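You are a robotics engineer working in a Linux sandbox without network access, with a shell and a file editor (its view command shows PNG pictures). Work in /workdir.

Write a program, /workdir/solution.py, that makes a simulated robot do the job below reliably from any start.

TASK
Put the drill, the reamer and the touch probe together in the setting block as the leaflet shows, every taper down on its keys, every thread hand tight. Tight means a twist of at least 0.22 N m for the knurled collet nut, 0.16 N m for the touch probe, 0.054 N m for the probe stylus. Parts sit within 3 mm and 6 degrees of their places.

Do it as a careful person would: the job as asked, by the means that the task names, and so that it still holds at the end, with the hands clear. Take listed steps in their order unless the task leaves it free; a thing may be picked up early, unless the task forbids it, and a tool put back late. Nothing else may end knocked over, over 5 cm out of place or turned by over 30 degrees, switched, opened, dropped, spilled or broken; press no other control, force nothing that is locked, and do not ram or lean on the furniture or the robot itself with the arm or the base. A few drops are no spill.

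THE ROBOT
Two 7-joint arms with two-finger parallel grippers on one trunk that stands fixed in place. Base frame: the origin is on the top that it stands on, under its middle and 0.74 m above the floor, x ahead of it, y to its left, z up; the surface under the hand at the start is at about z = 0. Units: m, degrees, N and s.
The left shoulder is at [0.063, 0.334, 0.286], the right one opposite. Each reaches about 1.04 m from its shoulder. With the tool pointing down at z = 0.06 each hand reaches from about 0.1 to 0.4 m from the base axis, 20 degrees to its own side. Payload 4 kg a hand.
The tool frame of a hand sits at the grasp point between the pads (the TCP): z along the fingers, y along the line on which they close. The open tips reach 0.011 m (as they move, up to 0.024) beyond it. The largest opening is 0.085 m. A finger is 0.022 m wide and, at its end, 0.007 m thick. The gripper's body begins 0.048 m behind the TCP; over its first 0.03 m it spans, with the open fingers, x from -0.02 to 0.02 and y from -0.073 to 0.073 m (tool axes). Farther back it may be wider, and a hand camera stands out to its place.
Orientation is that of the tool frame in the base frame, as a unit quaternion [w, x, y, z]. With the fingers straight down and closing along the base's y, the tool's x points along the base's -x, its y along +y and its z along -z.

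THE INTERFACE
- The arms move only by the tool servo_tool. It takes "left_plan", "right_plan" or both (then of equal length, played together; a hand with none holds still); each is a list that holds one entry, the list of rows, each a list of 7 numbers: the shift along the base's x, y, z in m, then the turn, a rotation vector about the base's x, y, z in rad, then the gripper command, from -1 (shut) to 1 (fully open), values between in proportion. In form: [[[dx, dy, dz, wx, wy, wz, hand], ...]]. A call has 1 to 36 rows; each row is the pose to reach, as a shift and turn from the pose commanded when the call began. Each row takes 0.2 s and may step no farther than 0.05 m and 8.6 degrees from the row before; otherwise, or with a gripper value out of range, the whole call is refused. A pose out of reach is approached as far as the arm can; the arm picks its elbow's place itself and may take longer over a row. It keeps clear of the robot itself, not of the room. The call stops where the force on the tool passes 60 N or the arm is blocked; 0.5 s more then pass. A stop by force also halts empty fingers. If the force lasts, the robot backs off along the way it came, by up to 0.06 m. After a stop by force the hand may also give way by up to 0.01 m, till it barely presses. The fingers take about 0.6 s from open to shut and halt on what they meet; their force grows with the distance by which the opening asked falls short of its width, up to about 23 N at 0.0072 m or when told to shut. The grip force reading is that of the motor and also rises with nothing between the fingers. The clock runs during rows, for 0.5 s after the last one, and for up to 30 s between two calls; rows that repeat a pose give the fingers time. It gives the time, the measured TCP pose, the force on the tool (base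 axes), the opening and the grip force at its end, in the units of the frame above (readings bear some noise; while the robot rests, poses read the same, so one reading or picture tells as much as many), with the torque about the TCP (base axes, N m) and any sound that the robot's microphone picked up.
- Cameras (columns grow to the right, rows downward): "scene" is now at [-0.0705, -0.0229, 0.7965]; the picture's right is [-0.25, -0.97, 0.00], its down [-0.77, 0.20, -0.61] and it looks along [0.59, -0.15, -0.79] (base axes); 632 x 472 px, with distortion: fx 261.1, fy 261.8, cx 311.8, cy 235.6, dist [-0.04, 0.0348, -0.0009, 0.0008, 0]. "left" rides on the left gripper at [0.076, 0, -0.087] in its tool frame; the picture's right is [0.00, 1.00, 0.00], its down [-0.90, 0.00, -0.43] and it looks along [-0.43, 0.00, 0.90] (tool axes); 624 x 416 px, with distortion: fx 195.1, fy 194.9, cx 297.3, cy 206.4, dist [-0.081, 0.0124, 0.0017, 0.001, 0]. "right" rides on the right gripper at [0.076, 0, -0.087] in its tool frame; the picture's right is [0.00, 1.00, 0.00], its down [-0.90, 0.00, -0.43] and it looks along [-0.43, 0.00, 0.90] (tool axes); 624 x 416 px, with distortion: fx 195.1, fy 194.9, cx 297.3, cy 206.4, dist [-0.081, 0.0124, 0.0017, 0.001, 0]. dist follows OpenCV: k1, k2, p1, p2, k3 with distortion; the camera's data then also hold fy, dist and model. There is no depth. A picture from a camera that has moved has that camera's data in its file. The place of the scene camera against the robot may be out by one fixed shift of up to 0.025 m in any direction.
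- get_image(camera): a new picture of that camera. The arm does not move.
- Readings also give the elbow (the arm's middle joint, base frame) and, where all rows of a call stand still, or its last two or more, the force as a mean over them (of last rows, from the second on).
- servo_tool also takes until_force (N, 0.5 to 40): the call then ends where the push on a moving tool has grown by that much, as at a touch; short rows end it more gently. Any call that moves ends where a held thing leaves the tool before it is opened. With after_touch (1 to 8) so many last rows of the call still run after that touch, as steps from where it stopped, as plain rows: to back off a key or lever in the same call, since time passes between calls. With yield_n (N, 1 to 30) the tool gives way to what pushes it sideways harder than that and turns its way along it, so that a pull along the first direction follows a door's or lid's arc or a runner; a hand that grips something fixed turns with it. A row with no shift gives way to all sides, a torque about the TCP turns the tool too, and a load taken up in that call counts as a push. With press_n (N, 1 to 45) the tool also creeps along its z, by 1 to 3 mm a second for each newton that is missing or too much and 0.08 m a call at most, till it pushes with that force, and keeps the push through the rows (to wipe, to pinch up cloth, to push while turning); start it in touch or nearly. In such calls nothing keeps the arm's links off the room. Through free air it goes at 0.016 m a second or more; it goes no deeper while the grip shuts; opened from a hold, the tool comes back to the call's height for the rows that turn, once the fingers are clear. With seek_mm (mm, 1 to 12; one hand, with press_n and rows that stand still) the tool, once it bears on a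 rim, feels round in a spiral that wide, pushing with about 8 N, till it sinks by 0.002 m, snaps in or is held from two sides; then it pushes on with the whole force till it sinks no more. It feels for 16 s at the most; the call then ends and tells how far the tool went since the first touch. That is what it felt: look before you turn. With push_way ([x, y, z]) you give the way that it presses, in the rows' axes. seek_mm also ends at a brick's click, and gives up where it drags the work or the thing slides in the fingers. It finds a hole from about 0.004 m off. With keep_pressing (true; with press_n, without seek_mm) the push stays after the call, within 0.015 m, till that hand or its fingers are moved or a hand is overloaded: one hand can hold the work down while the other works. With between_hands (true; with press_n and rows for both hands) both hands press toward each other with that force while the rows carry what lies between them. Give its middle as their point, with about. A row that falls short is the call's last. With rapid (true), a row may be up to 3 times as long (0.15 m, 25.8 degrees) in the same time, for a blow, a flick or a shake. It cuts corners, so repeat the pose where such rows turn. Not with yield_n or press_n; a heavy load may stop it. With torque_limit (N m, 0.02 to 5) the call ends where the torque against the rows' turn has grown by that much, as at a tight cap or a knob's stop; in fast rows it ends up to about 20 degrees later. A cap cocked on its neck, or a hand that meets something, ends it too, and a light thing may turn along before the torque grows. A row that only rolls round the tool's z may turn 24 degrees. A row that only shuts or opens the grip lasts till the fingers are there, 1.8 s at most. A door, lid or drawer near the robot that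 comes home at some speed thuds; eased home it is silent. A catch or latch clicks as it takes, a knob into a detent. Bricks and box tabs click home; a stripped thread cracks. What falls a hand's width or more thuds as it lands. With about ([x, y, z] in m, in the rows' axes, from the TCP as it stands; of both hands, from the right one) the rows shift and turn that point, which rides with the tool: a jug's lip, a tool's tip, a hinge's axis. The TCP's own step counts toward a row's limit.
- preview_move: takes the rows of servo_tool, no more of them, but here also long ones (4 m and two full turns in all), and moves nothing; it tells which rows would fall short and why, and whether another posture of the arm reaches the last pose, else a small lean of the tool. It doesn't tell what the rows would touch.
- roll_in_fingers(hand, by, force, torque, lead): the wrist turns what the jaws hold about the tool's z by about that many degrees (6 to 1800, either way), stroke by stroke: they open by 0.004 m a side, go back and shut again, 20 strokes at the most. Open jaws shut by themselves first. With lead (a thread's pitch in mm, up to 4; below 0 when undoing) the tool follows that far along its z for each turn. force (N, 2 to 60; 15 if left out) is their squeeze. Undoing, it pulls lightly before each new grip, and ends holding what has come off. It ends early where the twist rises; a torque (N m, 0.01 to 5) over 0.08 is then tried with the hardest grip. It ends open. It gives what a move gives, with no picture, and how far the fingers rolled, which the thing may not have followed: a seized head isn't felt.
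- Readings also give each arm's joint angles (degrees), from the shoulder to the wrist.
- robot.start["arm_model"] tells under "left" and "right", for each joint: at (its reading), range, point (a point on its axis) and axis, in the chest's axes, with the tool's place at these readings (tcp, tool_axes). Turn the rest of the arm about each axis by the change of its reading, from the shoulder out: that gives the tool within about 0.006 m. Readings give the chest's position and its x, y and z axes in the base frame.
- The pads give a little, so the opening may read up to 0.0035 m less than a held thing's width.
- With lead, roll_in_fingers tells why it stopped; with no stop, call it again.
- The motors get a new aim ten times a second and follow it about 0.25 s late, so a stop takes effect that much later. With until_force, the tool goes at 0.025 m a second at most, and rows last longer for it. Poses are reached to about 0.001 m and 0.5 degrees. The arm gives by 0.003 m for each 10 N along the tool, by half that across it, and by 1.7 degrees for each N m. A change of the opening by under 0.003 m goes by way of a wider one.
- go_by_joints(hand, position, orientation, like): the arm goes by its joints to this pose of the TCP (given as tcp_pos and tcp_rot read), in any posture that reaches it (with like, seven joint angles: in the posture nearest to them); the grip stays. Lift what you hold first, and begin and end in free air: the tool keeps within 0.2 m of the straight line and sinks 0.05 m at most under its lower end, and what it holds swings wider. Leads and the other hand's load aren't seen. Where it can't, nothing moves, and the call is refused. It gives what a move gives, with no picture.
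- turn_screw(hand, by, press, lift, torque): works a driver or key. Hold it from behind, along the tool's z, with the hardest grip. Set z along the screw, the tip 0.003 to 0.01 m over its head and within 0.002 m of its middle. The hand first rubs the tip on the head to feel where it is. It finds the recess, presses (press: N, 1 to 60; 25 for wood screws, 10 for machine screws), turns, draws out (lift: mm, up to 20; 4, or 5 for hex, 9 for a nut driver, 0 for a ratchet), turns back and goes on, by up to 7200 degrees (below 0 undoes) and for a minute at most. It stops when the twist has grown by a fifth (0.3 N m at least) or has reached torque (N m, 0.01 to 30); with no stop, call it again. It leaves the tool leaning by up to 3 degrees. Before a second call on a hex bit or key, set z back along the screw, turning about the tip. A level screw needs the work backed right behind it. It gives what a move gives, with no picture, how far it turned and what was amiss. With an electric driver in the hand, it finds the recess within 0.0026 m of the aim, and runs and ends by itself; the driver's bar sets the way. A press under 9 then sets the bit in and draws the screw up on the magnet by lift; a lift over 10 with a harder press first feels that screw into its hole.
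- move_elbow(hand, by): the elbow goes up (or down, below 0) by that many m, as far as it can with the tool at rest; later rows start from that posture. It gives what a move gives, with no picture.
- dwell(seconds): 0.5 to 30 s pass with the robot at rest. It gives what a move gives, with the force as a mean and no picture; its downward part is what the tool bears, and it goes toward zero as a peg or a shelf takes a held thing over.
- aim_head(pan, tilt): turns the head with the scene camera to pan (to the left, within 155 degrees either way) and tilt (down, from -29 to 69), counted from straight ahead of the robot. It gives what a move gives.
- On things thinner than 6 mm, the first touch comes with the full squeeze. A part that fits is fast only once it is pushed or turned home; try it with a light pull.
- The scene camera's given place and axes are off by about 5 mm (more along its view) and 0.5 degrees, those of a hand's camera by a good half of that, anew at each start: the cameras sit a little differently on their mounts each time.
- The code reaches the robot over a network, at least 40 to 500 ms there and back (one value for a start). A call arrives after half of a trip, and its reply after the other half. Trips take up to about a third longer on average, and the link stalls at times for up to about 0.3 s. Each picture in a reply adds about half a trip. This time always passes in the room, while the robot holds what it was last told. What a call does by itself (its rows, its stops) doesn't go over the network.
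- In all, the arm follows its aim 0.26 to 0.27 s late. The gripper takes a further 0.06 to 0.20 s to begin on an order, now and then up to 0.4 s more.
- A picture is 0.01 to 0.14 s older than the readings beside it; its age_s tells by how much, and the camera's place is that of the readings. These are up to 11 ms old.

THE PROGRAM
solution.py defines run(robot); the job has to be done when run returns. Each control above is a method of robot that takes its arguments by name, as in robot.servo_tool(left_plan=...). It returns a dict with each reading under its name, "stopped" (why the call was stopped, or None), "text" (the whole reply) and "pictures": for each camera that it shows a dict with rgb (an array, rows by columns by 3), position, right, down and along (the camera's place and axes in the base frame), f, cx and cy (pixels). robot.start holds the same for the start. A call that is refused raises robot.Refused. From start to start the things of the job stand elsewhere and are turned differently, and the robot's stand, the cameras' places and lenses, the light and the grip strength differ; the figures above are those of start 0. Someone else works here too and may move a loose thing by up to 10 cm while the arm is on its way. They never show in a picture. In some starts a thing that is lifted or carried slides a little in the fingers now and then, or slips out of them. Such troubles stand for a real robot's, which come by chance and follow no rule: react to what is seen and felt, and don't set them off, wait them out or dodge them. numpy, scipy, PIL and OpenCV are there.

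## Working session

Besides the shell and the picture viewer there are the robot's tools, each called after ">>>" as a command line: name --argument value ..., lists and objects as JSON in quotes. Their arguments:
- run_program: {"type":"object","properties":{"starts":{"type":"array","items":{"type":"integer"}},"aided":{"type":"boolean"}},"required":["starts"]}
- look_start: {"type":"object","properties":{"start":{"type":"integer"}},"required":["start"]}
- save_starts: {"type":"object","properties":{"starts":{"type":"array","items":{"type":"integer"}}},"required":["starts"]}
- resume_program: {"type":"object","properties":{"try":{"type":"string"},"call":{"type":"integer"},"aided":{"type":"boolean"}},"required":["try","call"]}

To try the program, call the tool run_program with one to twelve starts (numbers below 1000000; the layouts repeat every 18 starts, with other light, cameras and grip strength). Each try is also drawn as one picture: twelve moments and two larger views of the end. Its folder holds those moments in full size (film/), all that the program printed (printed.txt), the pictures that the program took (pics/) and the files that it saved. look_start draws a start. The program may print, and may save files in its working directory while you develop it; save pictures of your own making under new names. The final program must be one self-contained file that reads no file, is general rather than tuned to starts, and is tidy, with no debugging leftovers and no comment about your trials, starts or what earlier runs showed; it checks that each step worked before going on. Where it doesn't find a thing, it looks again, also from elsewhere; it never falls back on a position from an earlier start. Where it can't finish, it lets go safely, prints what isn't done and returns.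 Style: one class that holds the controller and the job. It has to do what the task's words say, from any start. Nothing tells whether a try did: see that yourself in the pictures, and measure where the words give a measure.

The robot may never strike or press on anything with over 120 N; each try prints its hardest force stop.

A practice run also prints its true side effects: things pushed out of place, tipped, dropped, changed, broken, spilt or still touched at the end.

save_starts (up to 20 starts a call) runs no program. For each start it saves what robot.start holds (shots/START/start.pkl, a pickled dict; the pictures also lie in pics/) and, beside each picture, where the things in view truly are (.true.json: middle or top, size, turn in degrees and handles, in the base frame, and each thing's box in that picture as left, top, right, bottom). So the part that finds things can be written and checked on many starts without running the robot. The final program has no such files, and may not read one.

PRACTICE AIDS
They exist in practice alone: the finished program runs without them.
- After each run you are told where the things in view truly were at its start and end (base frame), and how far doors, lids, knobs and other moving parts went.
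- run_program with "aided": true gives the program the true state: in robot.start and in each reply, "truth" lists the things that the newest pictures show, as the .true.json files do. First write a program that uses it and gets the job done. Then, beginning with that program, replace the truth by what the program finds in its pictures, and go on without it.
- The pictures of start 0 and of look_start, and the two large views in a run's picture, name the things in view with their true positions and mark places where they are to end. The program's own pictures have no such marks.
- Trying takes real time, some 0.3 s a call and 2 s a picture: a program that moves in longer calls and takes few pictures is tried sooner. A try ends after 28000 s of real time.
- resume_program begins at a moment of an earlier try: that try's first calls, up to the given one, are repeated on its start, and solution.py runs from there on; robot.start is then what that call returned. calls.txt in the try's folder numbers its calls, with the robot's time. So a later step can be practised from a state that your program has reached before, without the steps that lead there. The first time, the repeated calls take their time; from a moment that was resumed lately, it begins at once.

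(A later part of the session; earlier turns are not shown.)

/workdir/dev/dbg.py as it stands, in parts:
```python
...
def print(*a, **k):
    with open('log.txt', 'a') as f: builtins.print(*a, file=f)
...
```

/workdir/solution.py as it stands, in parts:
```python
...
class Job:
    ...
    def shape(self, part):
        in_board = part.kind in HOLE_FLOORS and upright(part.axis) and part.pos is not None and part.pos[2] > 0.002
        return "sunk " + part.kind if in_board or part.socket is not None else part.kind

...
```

>>> run_program --starts '[241,243,244,246]'

```text
start 241: the program ran to its end; ended at 1331 s after 429 calls; force stops 0; side effects: none; picture: runs/038_start241/film.png
truly, at the start (base frame, m): collet chuck middle [0.276, -0.049, 0.024], turned -122.0 degrees; collet middle [0.531, -0.216, 0.017], turned -141.0 degrees; collet chuck middle [0.232, -0.231, 0.02], turned 5.0 degrees; collet middle [0.206, -0.278, 0.011], turned -20.0 degrees; twist drill middle [0.596, -0.342, 0.049], turned -63.0 degrees; reamer middle [0.543, -0.369, 0.042], turned -63.0 degrees; probe shank middle [0.132, 0.064, 0.019], turned -15.0 degrees; knurled collet nut middle [0.374, -0.396, 0.014], turned -47.0 degrees; knurled collet nut middle [0.486, -0.048, 0.014], turned -144.0 degrees; touch probe middle [0.32, -0.332, 0.021], turned 171.0 degrees; probe stylus middle [0.489, -0.396, 0.043], turned -63.0 degrees; leaflet middle [0.737, -0.192, 0.133], turned -42.0 degrees; tool board middle [0.543, -0.369, 0.011], turned -63.0 degrees; taper carrier middle [0.177, -0.028, 0.037], turned -45.0 degrees
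truly, at the end (base frame, m): collet chuck middle [0.307, -0.117, 0.073], turned 135.0 degrees; collet chuck middle [0.378, -0.187, 0.073], turned -46.0 degrees; twist drill middle [0.307, -0.117, 0.153], turned -6.0 degrees; reamer middle [0.379, -0.187, 0.146], turned -36.0 degrees; probe shank middle [0.449, -0.258, 0.068], turned 134.0 degrees; knurled collet nut middle [0.378, -0.187, 0.133], turned -40.0 degrees; knurled collet nut middle [0.307, -0.117, 0.133], turned -172.0 degrees; touch probe middle [0.449, -0.258, 0.129], turned 168.0 degrees; probe stylus middle [0.449, -0.258, 0.172], turned -49.0 degrees
All parts are seated and the threads are tight.

start 243: the program ran to its end; ended at 1566 s after 470 calls; force stops 0; side effects: none; picture: runs/038_start243/film.png
truly, at the start (base frame, m): collet chuck middle [0.186, 0.155, 0.023], turned 60.0 degrees; collet middle [0.439, 0.003, 0.017], turned 164.0 degrees; collet chuck middle [0.373, -0.171, 0.024], turned 135.0 degrees; collet middle [0.026, -0.151, 0.017], turned -178.0 degrees; twist drill middle [0.398, -0.42, 0.049], turned -54.0 degrees; reamer middle [0.349, -0.456, 0.042], turned -54.0 degrees; probe shank middle [0.216, -0.043, 0.023], turned 124.0 degrees; knurled collet nut middle [0.223, -0.246, 0.014], turned 8.0 degrees; knurled collet nut middle [0.311, -0.301, 0.014], turned -38.0 degrees; touch probe middle [0.364, -0.035, 0.021], turned -174.0 degrees; probe stylus middle [0.301, -0.491, 0.043], turned -54.0 degrees; tool board middle [0.349, -0.456, 0.011], turned -54.0 degrees
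truly, at the end (base frame, m): collet chuck middle [0.308, -0.187, 0.073], turned 133.0 degrees; collet chuck middle [0.237, -0.117, 0.073], turned 136.0 degrees; twist drill middle [0.236, -0.117, 0.153], turned 23.0 degrees; reamer middle [0.307, -0.188, 0.146], turned 1.0 degrees; probe shank middle [0.378, -0.258, 0.068], turned 133.0 degrees; knurled collet nut middle [0.237, -0.117, 0.133], turned 4.0 degrees; knurled collet nut middle [0.308, -0.187, 0.133], turned -61.0 degrees; touch probe middle [0.378, -0.258, 0.129], turned -177.0 degrees; probe stylus middle [0.378, -0.258, 0.172], turned 6.0 degrees
All parts are seated and the threads are tight.

start 244: the program ran to its end; ended at 1494 s after 485 calls; force stops 0; side effects: none; picture: runs/038_start244/film.png
truly, at the start (base frame, m): collet chuck middle [0.375, -0.044, 0.021], turned -92.0 degrees; collet middle [0.383, 0.119, 0.017], turned 120.0 degrees; collet chuck middle [0.082, -0.162, 0.023], turned 51.0 degrees; collet middle [0.237, -0.328, 0.017], turned 36.0 degrees; twist drill middle [0.596, -0.315, 0.049], turned -55.0 degrees; reamer middle [0.546, -0.35, 0.042], turned -55.0 degrees; probe shank middle [0.454, -0.051, 0.019], turned -141.0 degrees; knurled collet nut middle [0.313, -0.521, 0.014], turned 92.0 degrees; knurled collet nut middle [0.493, -0.207, 0.014], turned 69.0 degrees; touch probe middle [0.322, -0.229, 0.021], turned 41.0 degrees; probe stylus middle [0.497, -0.384, 0.043], turned -55.0 degrees; tool board middle [0.546, -0.35, 0.011], turned -55.0 degrees
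truly, at the end (base frame, m): collet chuck middle [0.308, -0.117, 0.073], turned 136.0 degrees; collet chuck middle [0.378, -0.187, 0.073], turned -44.0 degrees; twist drill middle [0.308, -0.116, 0.153], turned -11.0 degrees; reamer middle [0.379, -0.187, 0.146], turned -24.0 degrees; probe shank middle [0.449, -0.258, 0.068], turned -47.0 degrees; knurled collet nut middle [0.308, -0.117, 0.133], turned 173.0 degrees; knurled collet nut middle [0.378, -0.187, 0.133], turned 77.0 degrees; touch probe middle [0.449, -0.258, 0.129], turned 9.0 degrees; probe stylus middle [0.449, -0.258, 0.172], turned -43.0 degrees
All parts are seated and the threads are tight.

start 246: the program ran to its end; ended at 1316 s after 429 calls; force stops 0; side effects: none; picture: runs/038_start246/film.png
truly, at the start (base frame, m): collet chuck middle [0.218, -0.125, 0.023], turned -173.0 degrees; collet middle [0.421, -0.368, 0.017], turned 139.0 degrees; collet chuck middle [0.077, -0.167, 0.023], turned -164.0 degrees; collet middle [0.404, -0.109, 0.017], turned -14.0 degrees; twist drill middle [0.619, -0.372, 0.049], turned -59.0 degrees; reamer middle [0.568, -0.403, 0.042], turned -59.0 degrees; probe shank middle [0.314, -0.052, 0.025], turned 141.0 degrees; knurled collet nut middle [0.266, -0.396, 0.014], turned 167.0 degrees; knurled collet nut middle [0.342, -0.254, 0.014], turned 79.0 degrees; touch probe middle [0.411, -0.01, 0.021], turned 48.0 degrees; probe stylus middle [0.516, -0.434, 0.043], turned -59.0 degrees; tool board middle [0.568, -0.403, 0.011], turned -59.0 degrees
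truly, at the end (base frame, m): collet chuck middle [0.307, -0.117, 0.073], turned 133.0 degrees; collet middle [0.378, -0.187, 0.125], turned 165.0 degrees; collet chuck middle [0.378, -0.188, 0.073], turned 134.0 degrees; collet middle [0.308, -0.116, 0.125], turned -1.0 degrees; twist drill middle [0.308, -0.116, 0.153], turned -18.0 degrees; reamer middle [0.378, -0.187, 0.146], turned 13.0 degrees; probe shank middle [0.449, -0.258, 0.068], turned 133.0 degrees; knurled collet nut middle [0.307, -0.117, 0.133], turned -132.0 degrees; knurled collet nut middle [0.378, -0.188, 0.133], turned 98.0 degrees; touch probe middle [0.449, -0.258, 0.129], turned -1.0 degrees; probe stylus middle [0.449, -0.258, 0.172], turned -31.0 degrees
All parts are seated and the threads are tight.
```

```bash
cd /workdir/runs; md5sum ../solution.py 038_start246/solution.py 037_start229/solution.py; python - <<'E'
import glob,re
for d in sorted(glob.glob('03[78]_start*')):
    L=[l.split() for l in open(d+'/calls.txt') if l[0].isdigit()]
    s=''.join({'servo_tool':'.','get_image':'I','go_by_joints':'j','roll_in_fingers':'R'}.get(l[3],'?') for l in L)
    pics=sorted(int(f.split('/')[-1][:3]) for f in glob.glob(d+'/pics/*.png'))[3:]
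    idx=[i for i,c in enumerate(s) if c=='I']
    out=[];run=[]
    for k,i in enumerate(idx):
        if run and i-idx[k-1]>7: 
            if len(run)>7: out.append((pics[run[0]],pics[run[-1]],len(run)))
            run=[]
        run.append(k)
    if len(run)>7: out.append((pics[run[0]],pics[run[-1]],len(run)))
    print(d,len(idx),'pictures; long picture runs',out)
E
cd /workdir/dev; cat > n16.py <<'E'
import glob,cv2,numpy as np,json
ims=[]
for d in sorted(glob.glob('/workdir/runs/03[78]_start*')):
    L=[l.split() for l in open(d+'/calls.txt') if l[0].isdigit()]
    first=next(i for i,l in enumerate(L) if l[3]=='roll_in_fingers'); k=sum(l[3]=='get_image' for l in L[:first])
    fs=sorted(glob.glob(d+'/pics/*.png'))[3:]
    for f in (fs[k-5],fs[-1]):
        im=cv2.imread(f)[20:300,110:490]; im=cv2.resize(im,(266,196),interpolation=cv2.INTER_AREA); cv2.putText(im,d[-3:]+' '+f.split('/')[-1][:5],(3,14),0,0.5,(0,255,255),1); ims.append(im)
cv2.imwrite('/tmp/n16.png',np.vstack([np.hstack(ims[i:i+6]) for i in range(0,24,6)]))
E
python n16.py
```

```text
1b191dcff4587e8dd3e6e1957c18d2ad  ../solution.py
1b191dcff4587e8dd3e6e1957c18d2ad  038_start246/solution.py
1b191dcff4587e8dd3e6e1957c18d2ad  037_start229/solution.py
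037_start229 80 pictures; long picture runs [(1, 64, 20)]
037_start232 102 pictures; long picture runs [(1, 66, 20)]
037_start233 78 pictures; long picture runs [(1, 60, 20)]
037_start236 113 pictures; long picture runs [(1, 66, 20), (214, 256, 16), (266, 289, 9), (524, 548, 11)]
037_start237 103 pictures; long picture runs [(1, 69, 20), (245, 321, 26)]
037_start238 96 pictures; long picture runs [(1, 63, 20)]
037_start239 98 pictures; long picture runs [(1, 64, 20)]
037_start240 82 pictures; long picture runs [(1, 64, 20)]
038_start241 80 pictures; long picture runs [(1, 66, 20)]
038_start243 84 pictures; long picture runs [(1, 68, 20)]
038_start244 86 pictures; long picture runs [(1, 64, 20)]
038_start246 80 pictures; long picture runs [(1, 65, 20)]
```

View /tmp/n16.png

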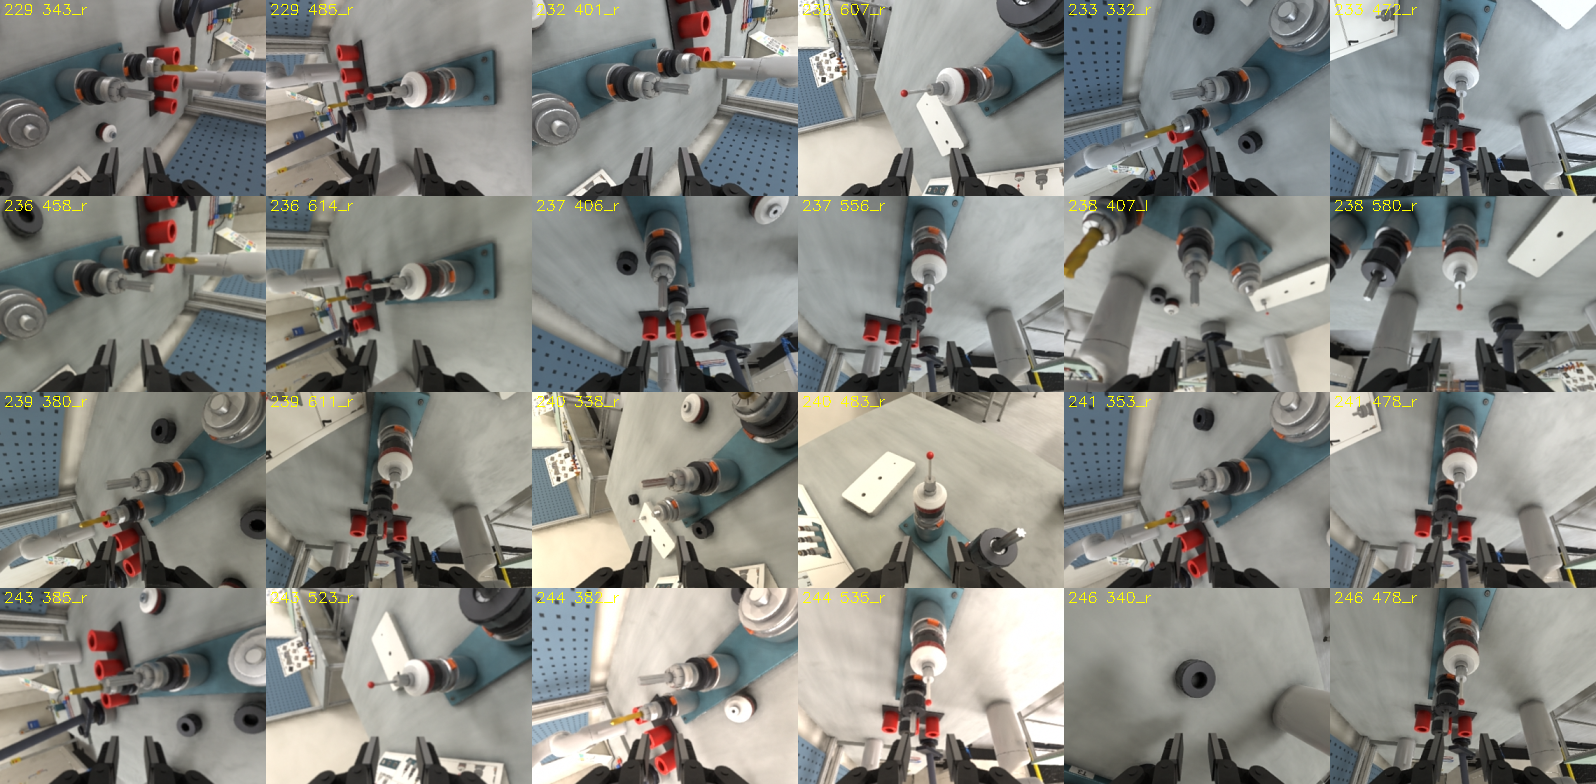

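```bash
cd /workdir/dev; cat > n17.py <<'E'
import glob,cv2,numpy as np,sys
def sheet(run,out,skip=23):
    fs=sorted(glob.glob(f'/workdir/runs/{run}/pics/*.png'))[skip:]
    ims=[]
    for f in fs:
        im=cv2.resize(cv2.imread(f)[10:330,70:530],(172,120),interpolation=cv2.INTER_AREA); cv2.putText(im,f.split('/')[-1][:5],(2,11),0,0.4,(0,255,255),1); ims.append(im)
    while len(ims)%10: ims.append(0*ims[0])
    cv2.imwrite(out,np.vstack([np.hstack(ims[i:i+10]) for i in range(0,len(ims),10)]))
for n in (232,236,237,238,239): sheet(f'037_start{n}',f'/tmp/s{n}.png')
E
python n17.py
```

```text
(no output)
```

View /tmp/s236.png

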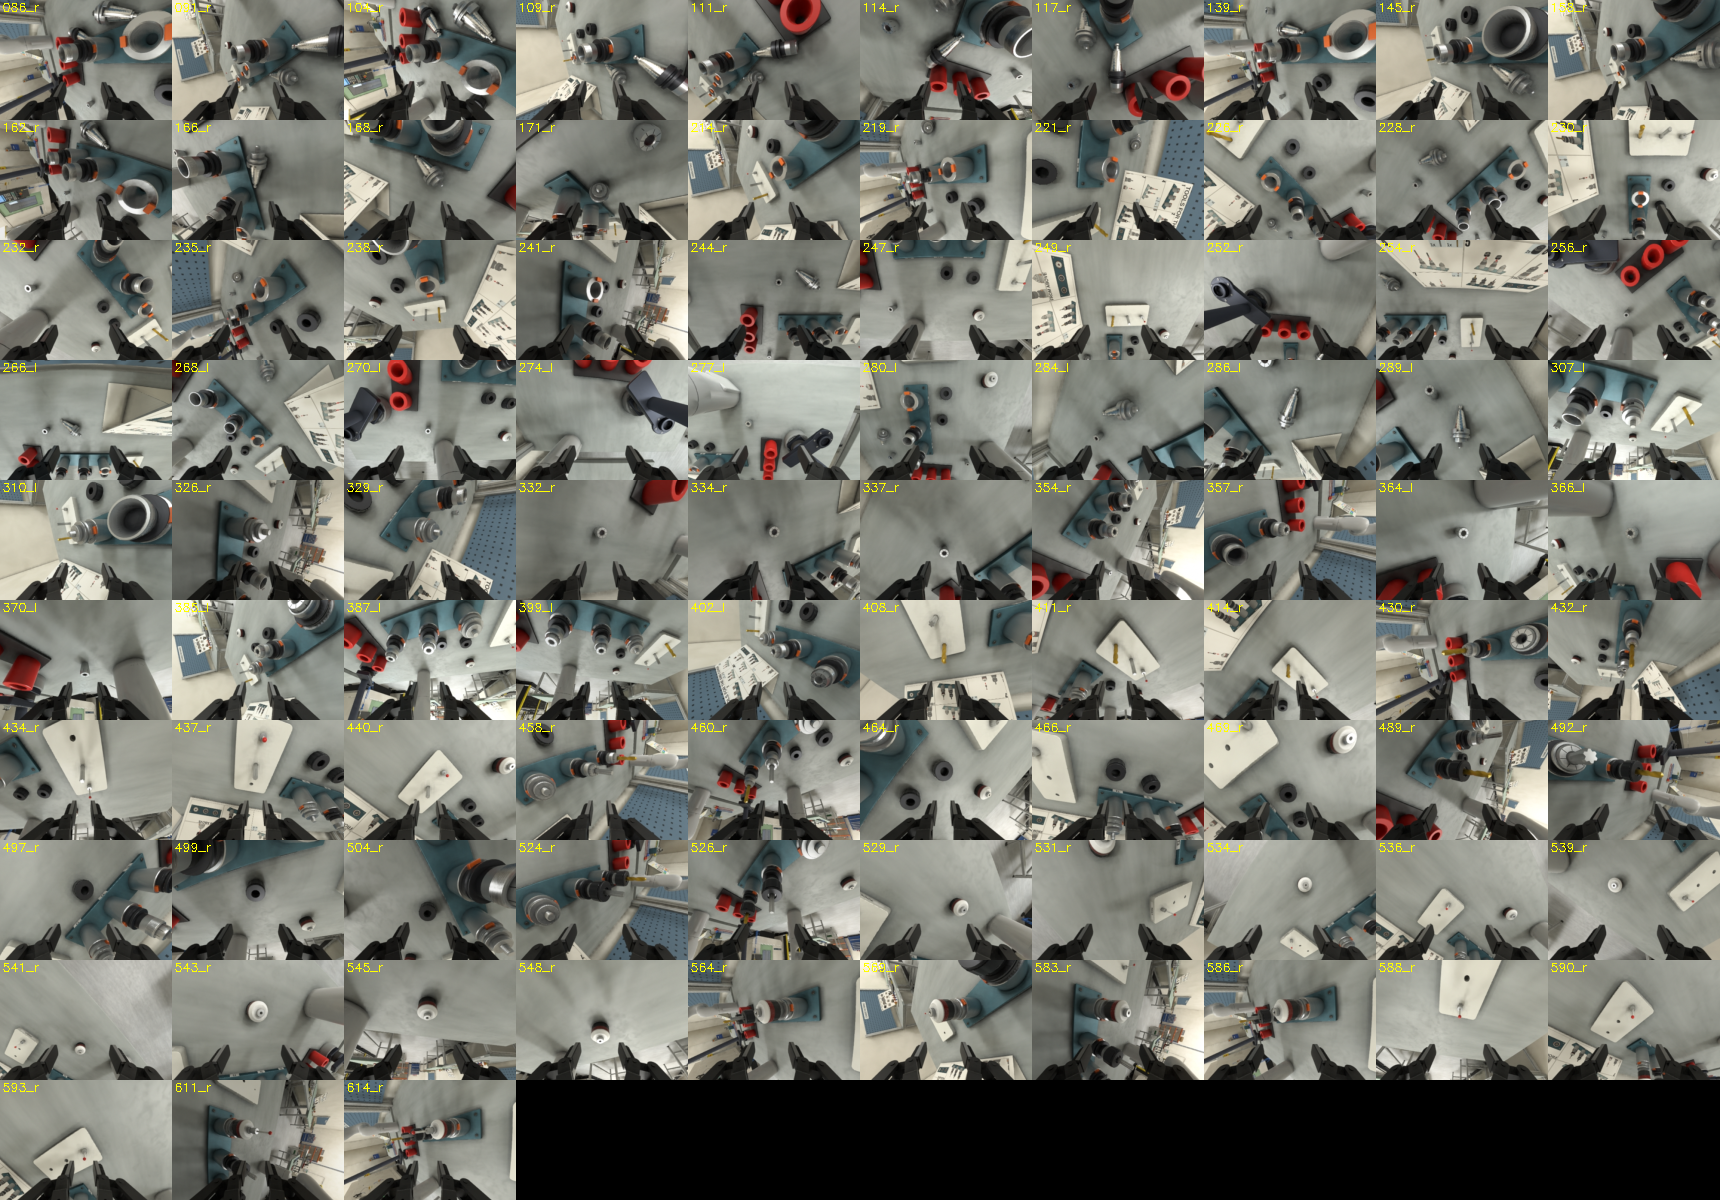

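View /tmp/s237.png

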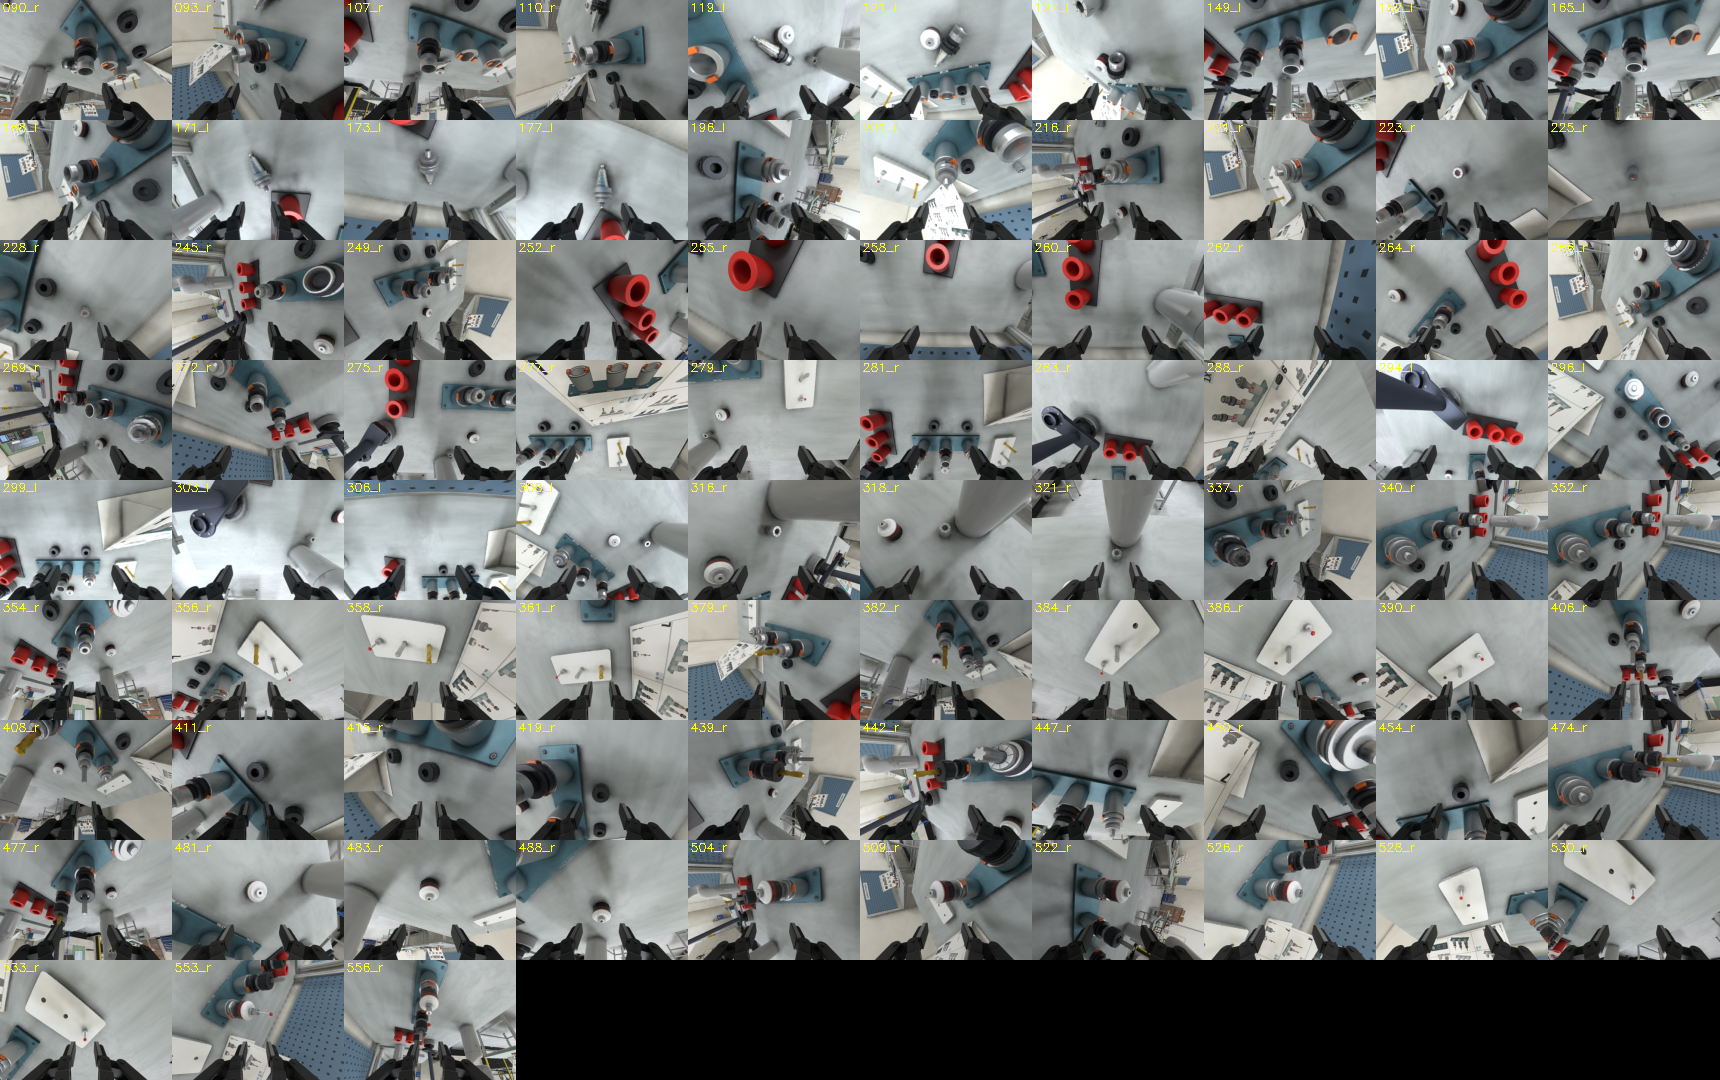

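```bash
md5sum /workdir/solution.py; wc -l /workdir/solution.py; ls -la /tmp/s232.png /tmp/s238.png /tmp/s239.png; ls /workdir | head -50
```

```text
1b191dcff4587e8dd3e6e1957c18d2ad  /workdir/solution.py
2072 /workdir/solution.py
-rw-r--r-- 1 agent agent 2879354 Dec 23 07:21 /tmp/s232.png
-rw-r--r-- 1 agent agent 2641760 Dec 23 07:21 /tmp/s238.png
-rw-r--r-- 1 agent agent 2685484 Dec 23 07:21 /tmp/s239.png
dev
pics
runs
shots
solution.py
start0
view
```

View /tmp/s232.png

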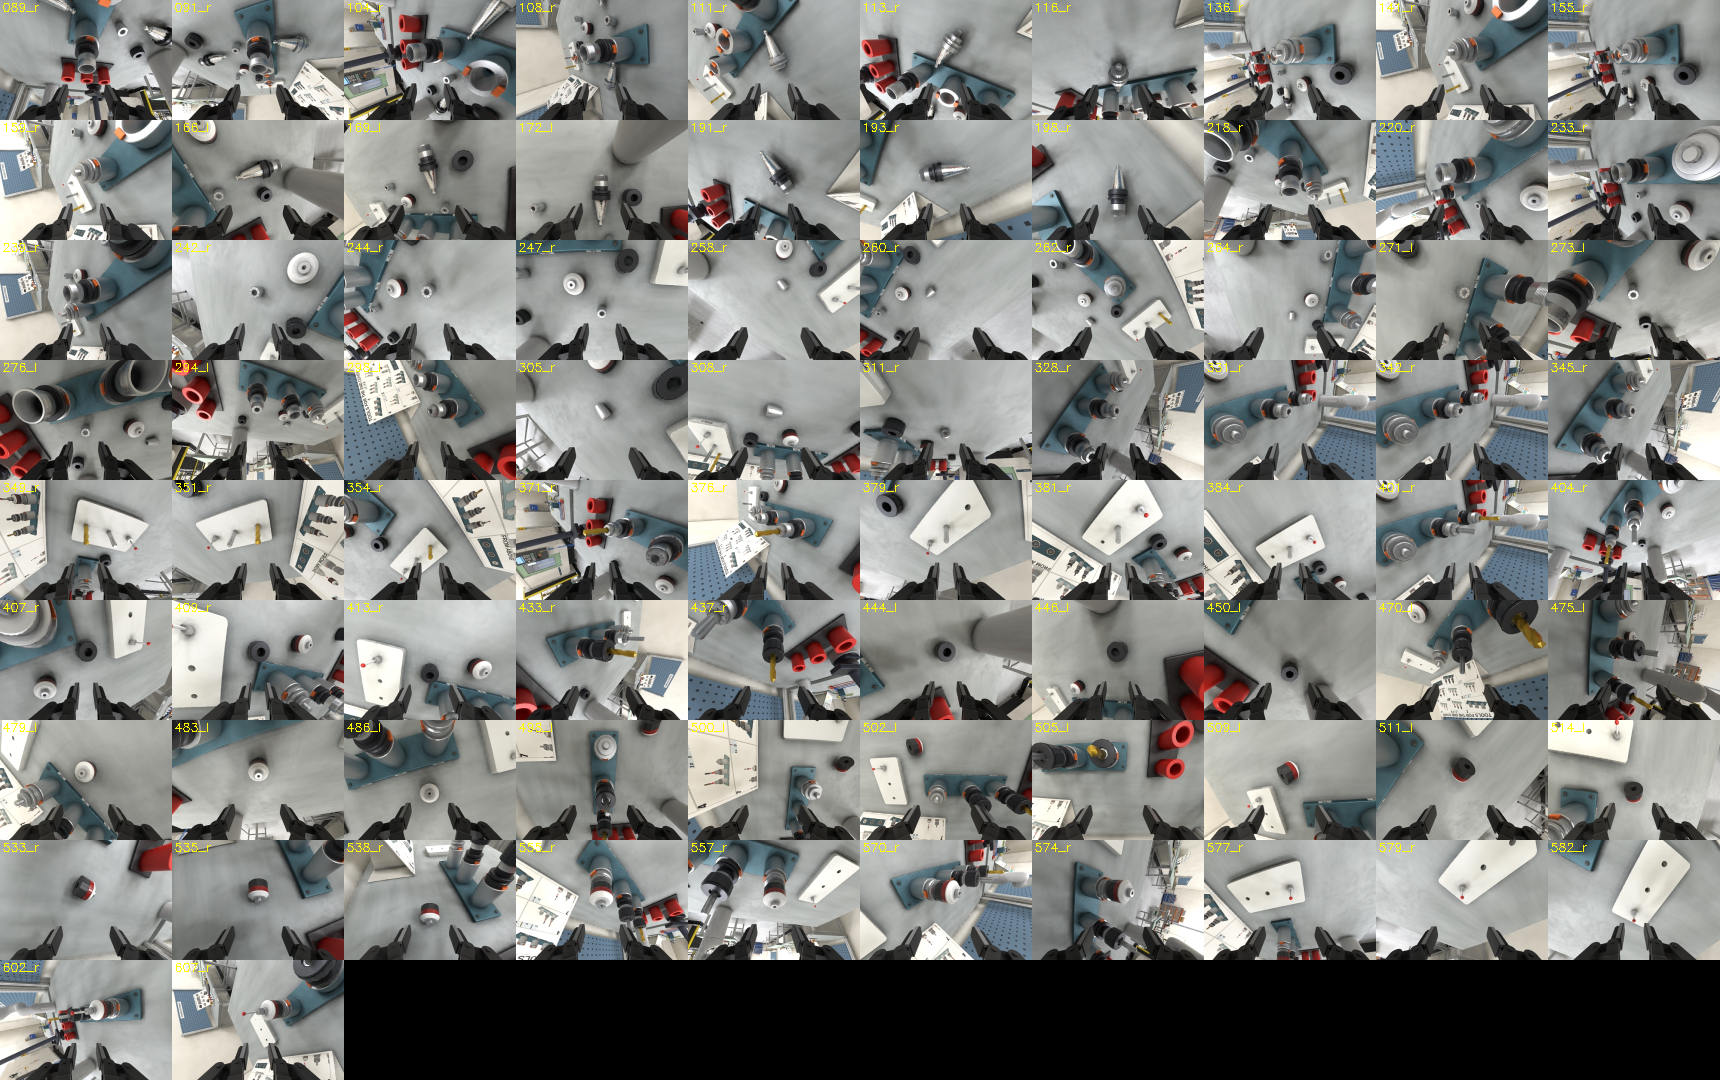

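View /tmp/s238.png

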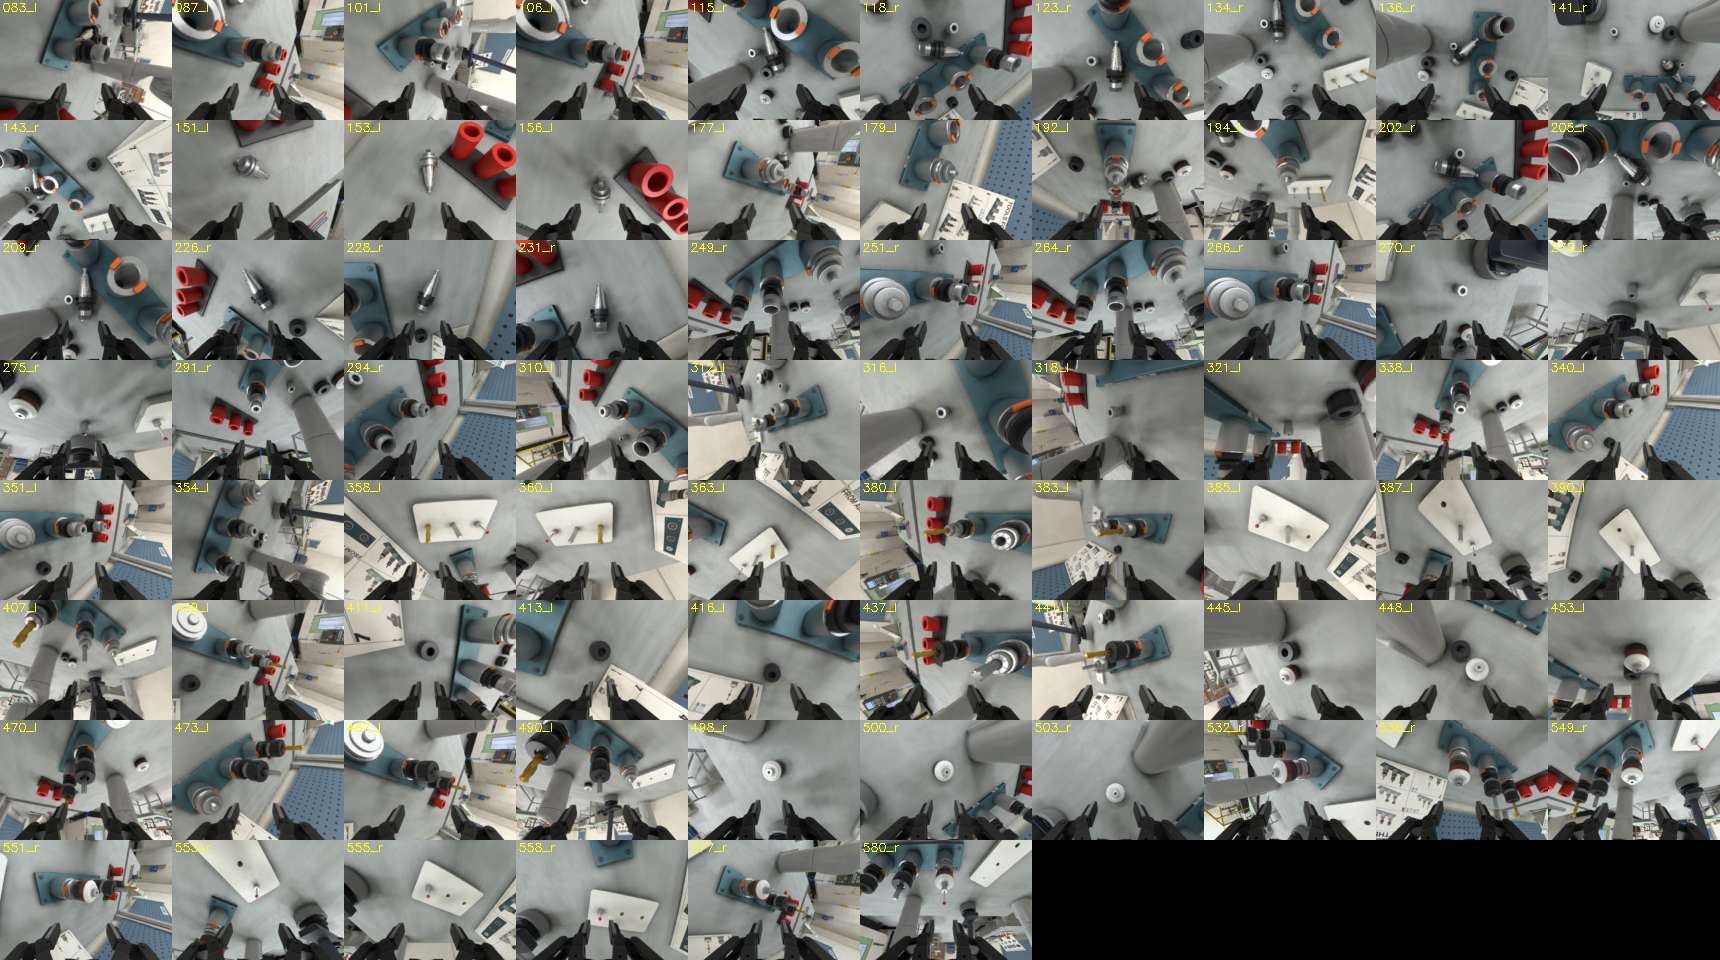

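View /tmp/s239.png

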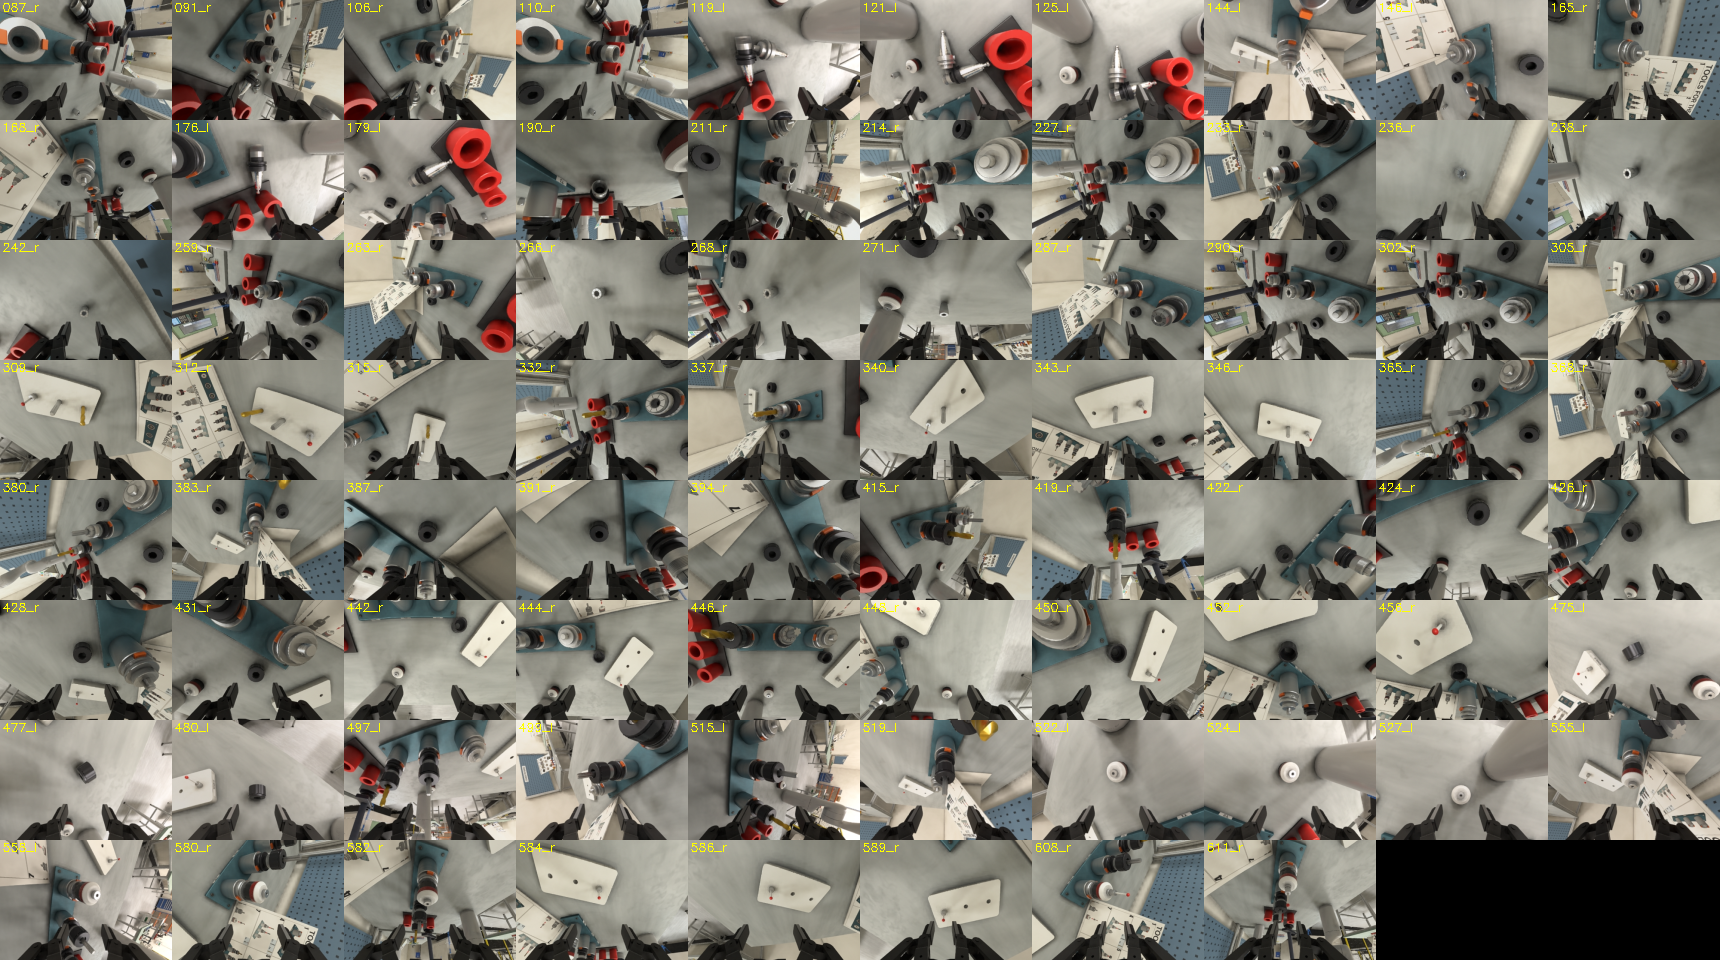

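```bash
cd /workdir/runs; ls -t | head -16; d=$(ls -t | head -1); ls $d; echo; for d in $(ls -t | head -14); do echo "$d $(ls $d 2>/dev/null | tr '\n' ' ')"; done; ls /workdir/dev | head -80
```

```text
038_start244
038_start243
038_start241
038_start246
037_start232
037_start239
037_start236
037_start238
037_start237
037_start229
037_start233
037_start240
035_start219
035_start231
035_start230
035_start216
calls.txt
film
film.png
pics
printed.txt
solution.py

038_start244 calls.txt film film.png pics printed.txt solution.py 
038_start243 calls.txt film film.png pics printed.txt solution.py 
038_start241 calls.txt film film.png pics printed.txt solution.py 
038_start246 calls.txt film film.png pics printed.txt solution.py 
037_start232 calls.txt film film.png pics printed.txt solution.py 
037_start239 calls.txt film film.png pics printed.txt solution.py 
037_start236 calls.txt film film.png pics printed.txt solution.py 
037_start238 calls.txt film film.png pics printed.txt solution.py 
037_start237 calls.txt film film.png pics printed.txt solution.py 
037_start229 calls.txt film film.png pics printed.txt solution.py 
037_start233 calls.txt film film.png pics printed.txt solution.py 
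037_start240 calls.txt film film.png pics printed.txt solution.py 
035_start219 calls.txt film film.png pics printed.txt solution.py 
035_start231 calls.txt film film.png pics printed.txt solution.py 
a_geom.py
b_parts.py
bak1
bak2
bak3
bak4
bak5
brief.sh
build.sh
c_motion.py
cfg_drop.py
cfg_res.py
cfg_slide.py
d_vision.py
dbg.py
e1.py
e10.py
e11.py
e2.py
e20.py
e21.py
e22.py
e23.py
e24.py
e3.py
e4.py
e5.py
e6.py
e6lib.py
e7.py
e8.py
e9.py
ed.py
f_sight.py
fake.py
final.sh
g_job.py
h_run.txt
inj.py
k1.py
k2.py
moves.py
n1.py
n10.py
n11.py
n12.py
n13.py
n14.py
n14a.py
n14b.py
n15.py
n16.py
n17.py
n2.py
n3.py
n4.py
n5.py
n6.py
n7.py
n8.py
n9.py
off.py
q.py
story.sh
t1.py
t10.py
t11.py
t12.py
t13.py
t14.py
t15.py
t16.py
t17.py
t18.py
t19.py
t2.py
t20.py
t21.py
t22.py
t23.py
```

```bash
cd /workdir/runs; head -c 1500 037_start232/calls.txt; echo; echo ....; for d in 037_* 038_*; do echo "$d calls=$(wc -l < $d/calls.txt) pics=$(ls $d/pics/*.png | wc -l) thud=$(grep -ci thud $d/calls.txt) left=$(grep -ci 'leav\|left the\|slip' $d/calls.txt) printed=$(wc -c < $d/printed.txt)"; done; cat 037_start232/printed.txt | head -20; ls /tmp/s*.png; ls /workdir/dev | tail -40
```

```text
1 0.1 s get_image
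2 0.5 s get_image
3 0.9 s get_image
4 2.3 s servo_tool
5 3.2 s servo_tool
6 6.5 s go_by_joints
7 9.7 s go_by_joints
8 11.4 s servo_tool
9 11.5 s get_image
10 14.5 s servo_tool
11 14.6 s get_image
12 21.0 s servo_tool
13 21.1 s get_image
14 31.2 s go_by_joints
15 31.4 s get_image
16 36.2 s go_by_joints
17 39.1 s go_by_joints
18 39.3 s get_image
19 42.6 s go_by_joints
20 46.3 s servo_tool
21 46.5 s get_image
22 48.4 s servo_tool
23 48.5 s get_image
24 53.2 s servo_tool
25 53.4 s get_image
26 58.9 s servo_tool
27 63.1 s servo_tool
28 65.3 s go_by_joints
29 71.5 s servo_tool
30 75.3 s go_by_joints
31 75.5 s get_image
32 82.4 s go_by_joints
33 82.5 s get_image
34 85.6 s servo_tool
35 85.7 s get_image
36 88.2 s servo_tool
37 91.8 s servo_tool
38 92.0 s get_image
39 96.3 s servo_tool
40 96.5 s get_image
41 100.7 s servo_tool
42 100.8 s get_image
43 133.8 s servo_tool
44 134.0 s get_image
45 139.3 s servo_tool
46 140.8 s servo_tool
47 140.9 s get_image
48 150.6 s servo_tool
49 157.8 s go_by_joints
50 157.9 s get_image
51 160.9 s servo_tool
52 162.1 s servo_tool
53 163.2 s servo_tool
54 164.7 s servo_tool
55 166.6 s servo_tool
56 168.1 s servo_tool
57 173.5 s servo_tool
58 175.0 s servo_tool
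59 176.1 s servo_tool
60 177.3 s servo_tool
61 178.4 s servo_tool
62 181.1 s servo_tool
63 184.0 s servo_tool
64 186.2 s servo_tool
65 187.9 s servo_tool
66 189.6 s servo_tool
67 191.9 s servo_tool
68 194.8 s servo_tool
69 194.9 s get_image
70 199.9 s go_by_joints
71 200.0 s get_
....
037_start229 calls=437 pics=83 thud=0 left=0 printed=48
037_start232 calls=554 pics=105 thud=0 left=0 printed=48
037_start233 calls=424 pics=81 thud=0 left=0 printed=48
037_start236 calls=561 pics=116 thud=0 left=0 printed=48
037_start237 calls=504 pics=106 thud=0 left=0 printed=48
037_start238 calls=528 pics=99 thud=0 left=0 printed=48
037_start239 calls=554 pics=101 thud=0 left=0 printed=48
037_start240 calls=437 pics=85 thud=0 left=0 printed=48
038_start241 calls=429 pics=83 thud=0 left=0 printed=48
038_start243 calls=469 pics=87 thud=0 left=0 printed=48
038_start244 calls=485 pics=89 thud=0 left=0 printed=48
038_start246 calls=428 pics=83 thud=0 left=0 printed=48
All parts are seated and the threads are tight.
/tmp/s232.png
/tmp/s236.png
/tmp/s237.png
/tmp/s238.png
/tmp/s239.png
t16.py
t17.py
t18.py
t19.py
t2.py
t20.py
t21.py
t22.py
t23.py
t24.py
t25.py
t26.py
t27.py
t28.py
t29.py
t3.py
t30.py
t31.py
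t32.py
t33.py
t34.py
t35.py
t36.py
t37.py
t38.py
t39.py
t4.py
t40.py
t41.py
t42.py
t43.py
t44.py
t45.py
t5.py
t6.py
t7.py
t8.py
t9.py
vlib.py
xlib.py
```

```bash
cd /workdir/runs; cat > /tmp/sheet2.py <<'E'
import sys,glob,os,cv2,numpy as np
for d in sys.argv[1:]:
    fs=[f for f in sorted(glob.glob(d+'/pics/*.png')) if 'scene' not in f][12:]
    W,H,C=172,120,10
    R=(len(fs)+C-1)//C
    s=np.zeros((R*H,C*W,3),np.uint8)
    for i,f in enumerate(fs):
        im=cv2.imread(f); h,w=im.shape[:2]
        im=cv2.resize(im[30:h-60,80:w-80],(W,H),interpolation=cv2.INTER_AREA)
        cv2.putText(im,os.path.basename(f)[:5],(1,12),0,0.45,(0,255,255),1)
        s[i//C*H:(i//C+1)*H,i%C*W:(i%C+1)*W]=im
    cv2.imwrite('/tmp/s%s.png'%d[-3:],s)
E
python3 /tmp/sheet2.py 038_start243 038_start244 037_start229 037_start233 037_start240 038_start241 038_start246; cat 037_*/printed.txt 038_*/printed.txt | sort | uniq -c; for d in 037_* 038_*; do md5sum $d/solution.py | cut -c1-32; done | uniq -c
```

```text
     12 All parts are seated and the threads are tight.
     12 1b191dcff4587e8dd3e6e1957c18d2ad
```

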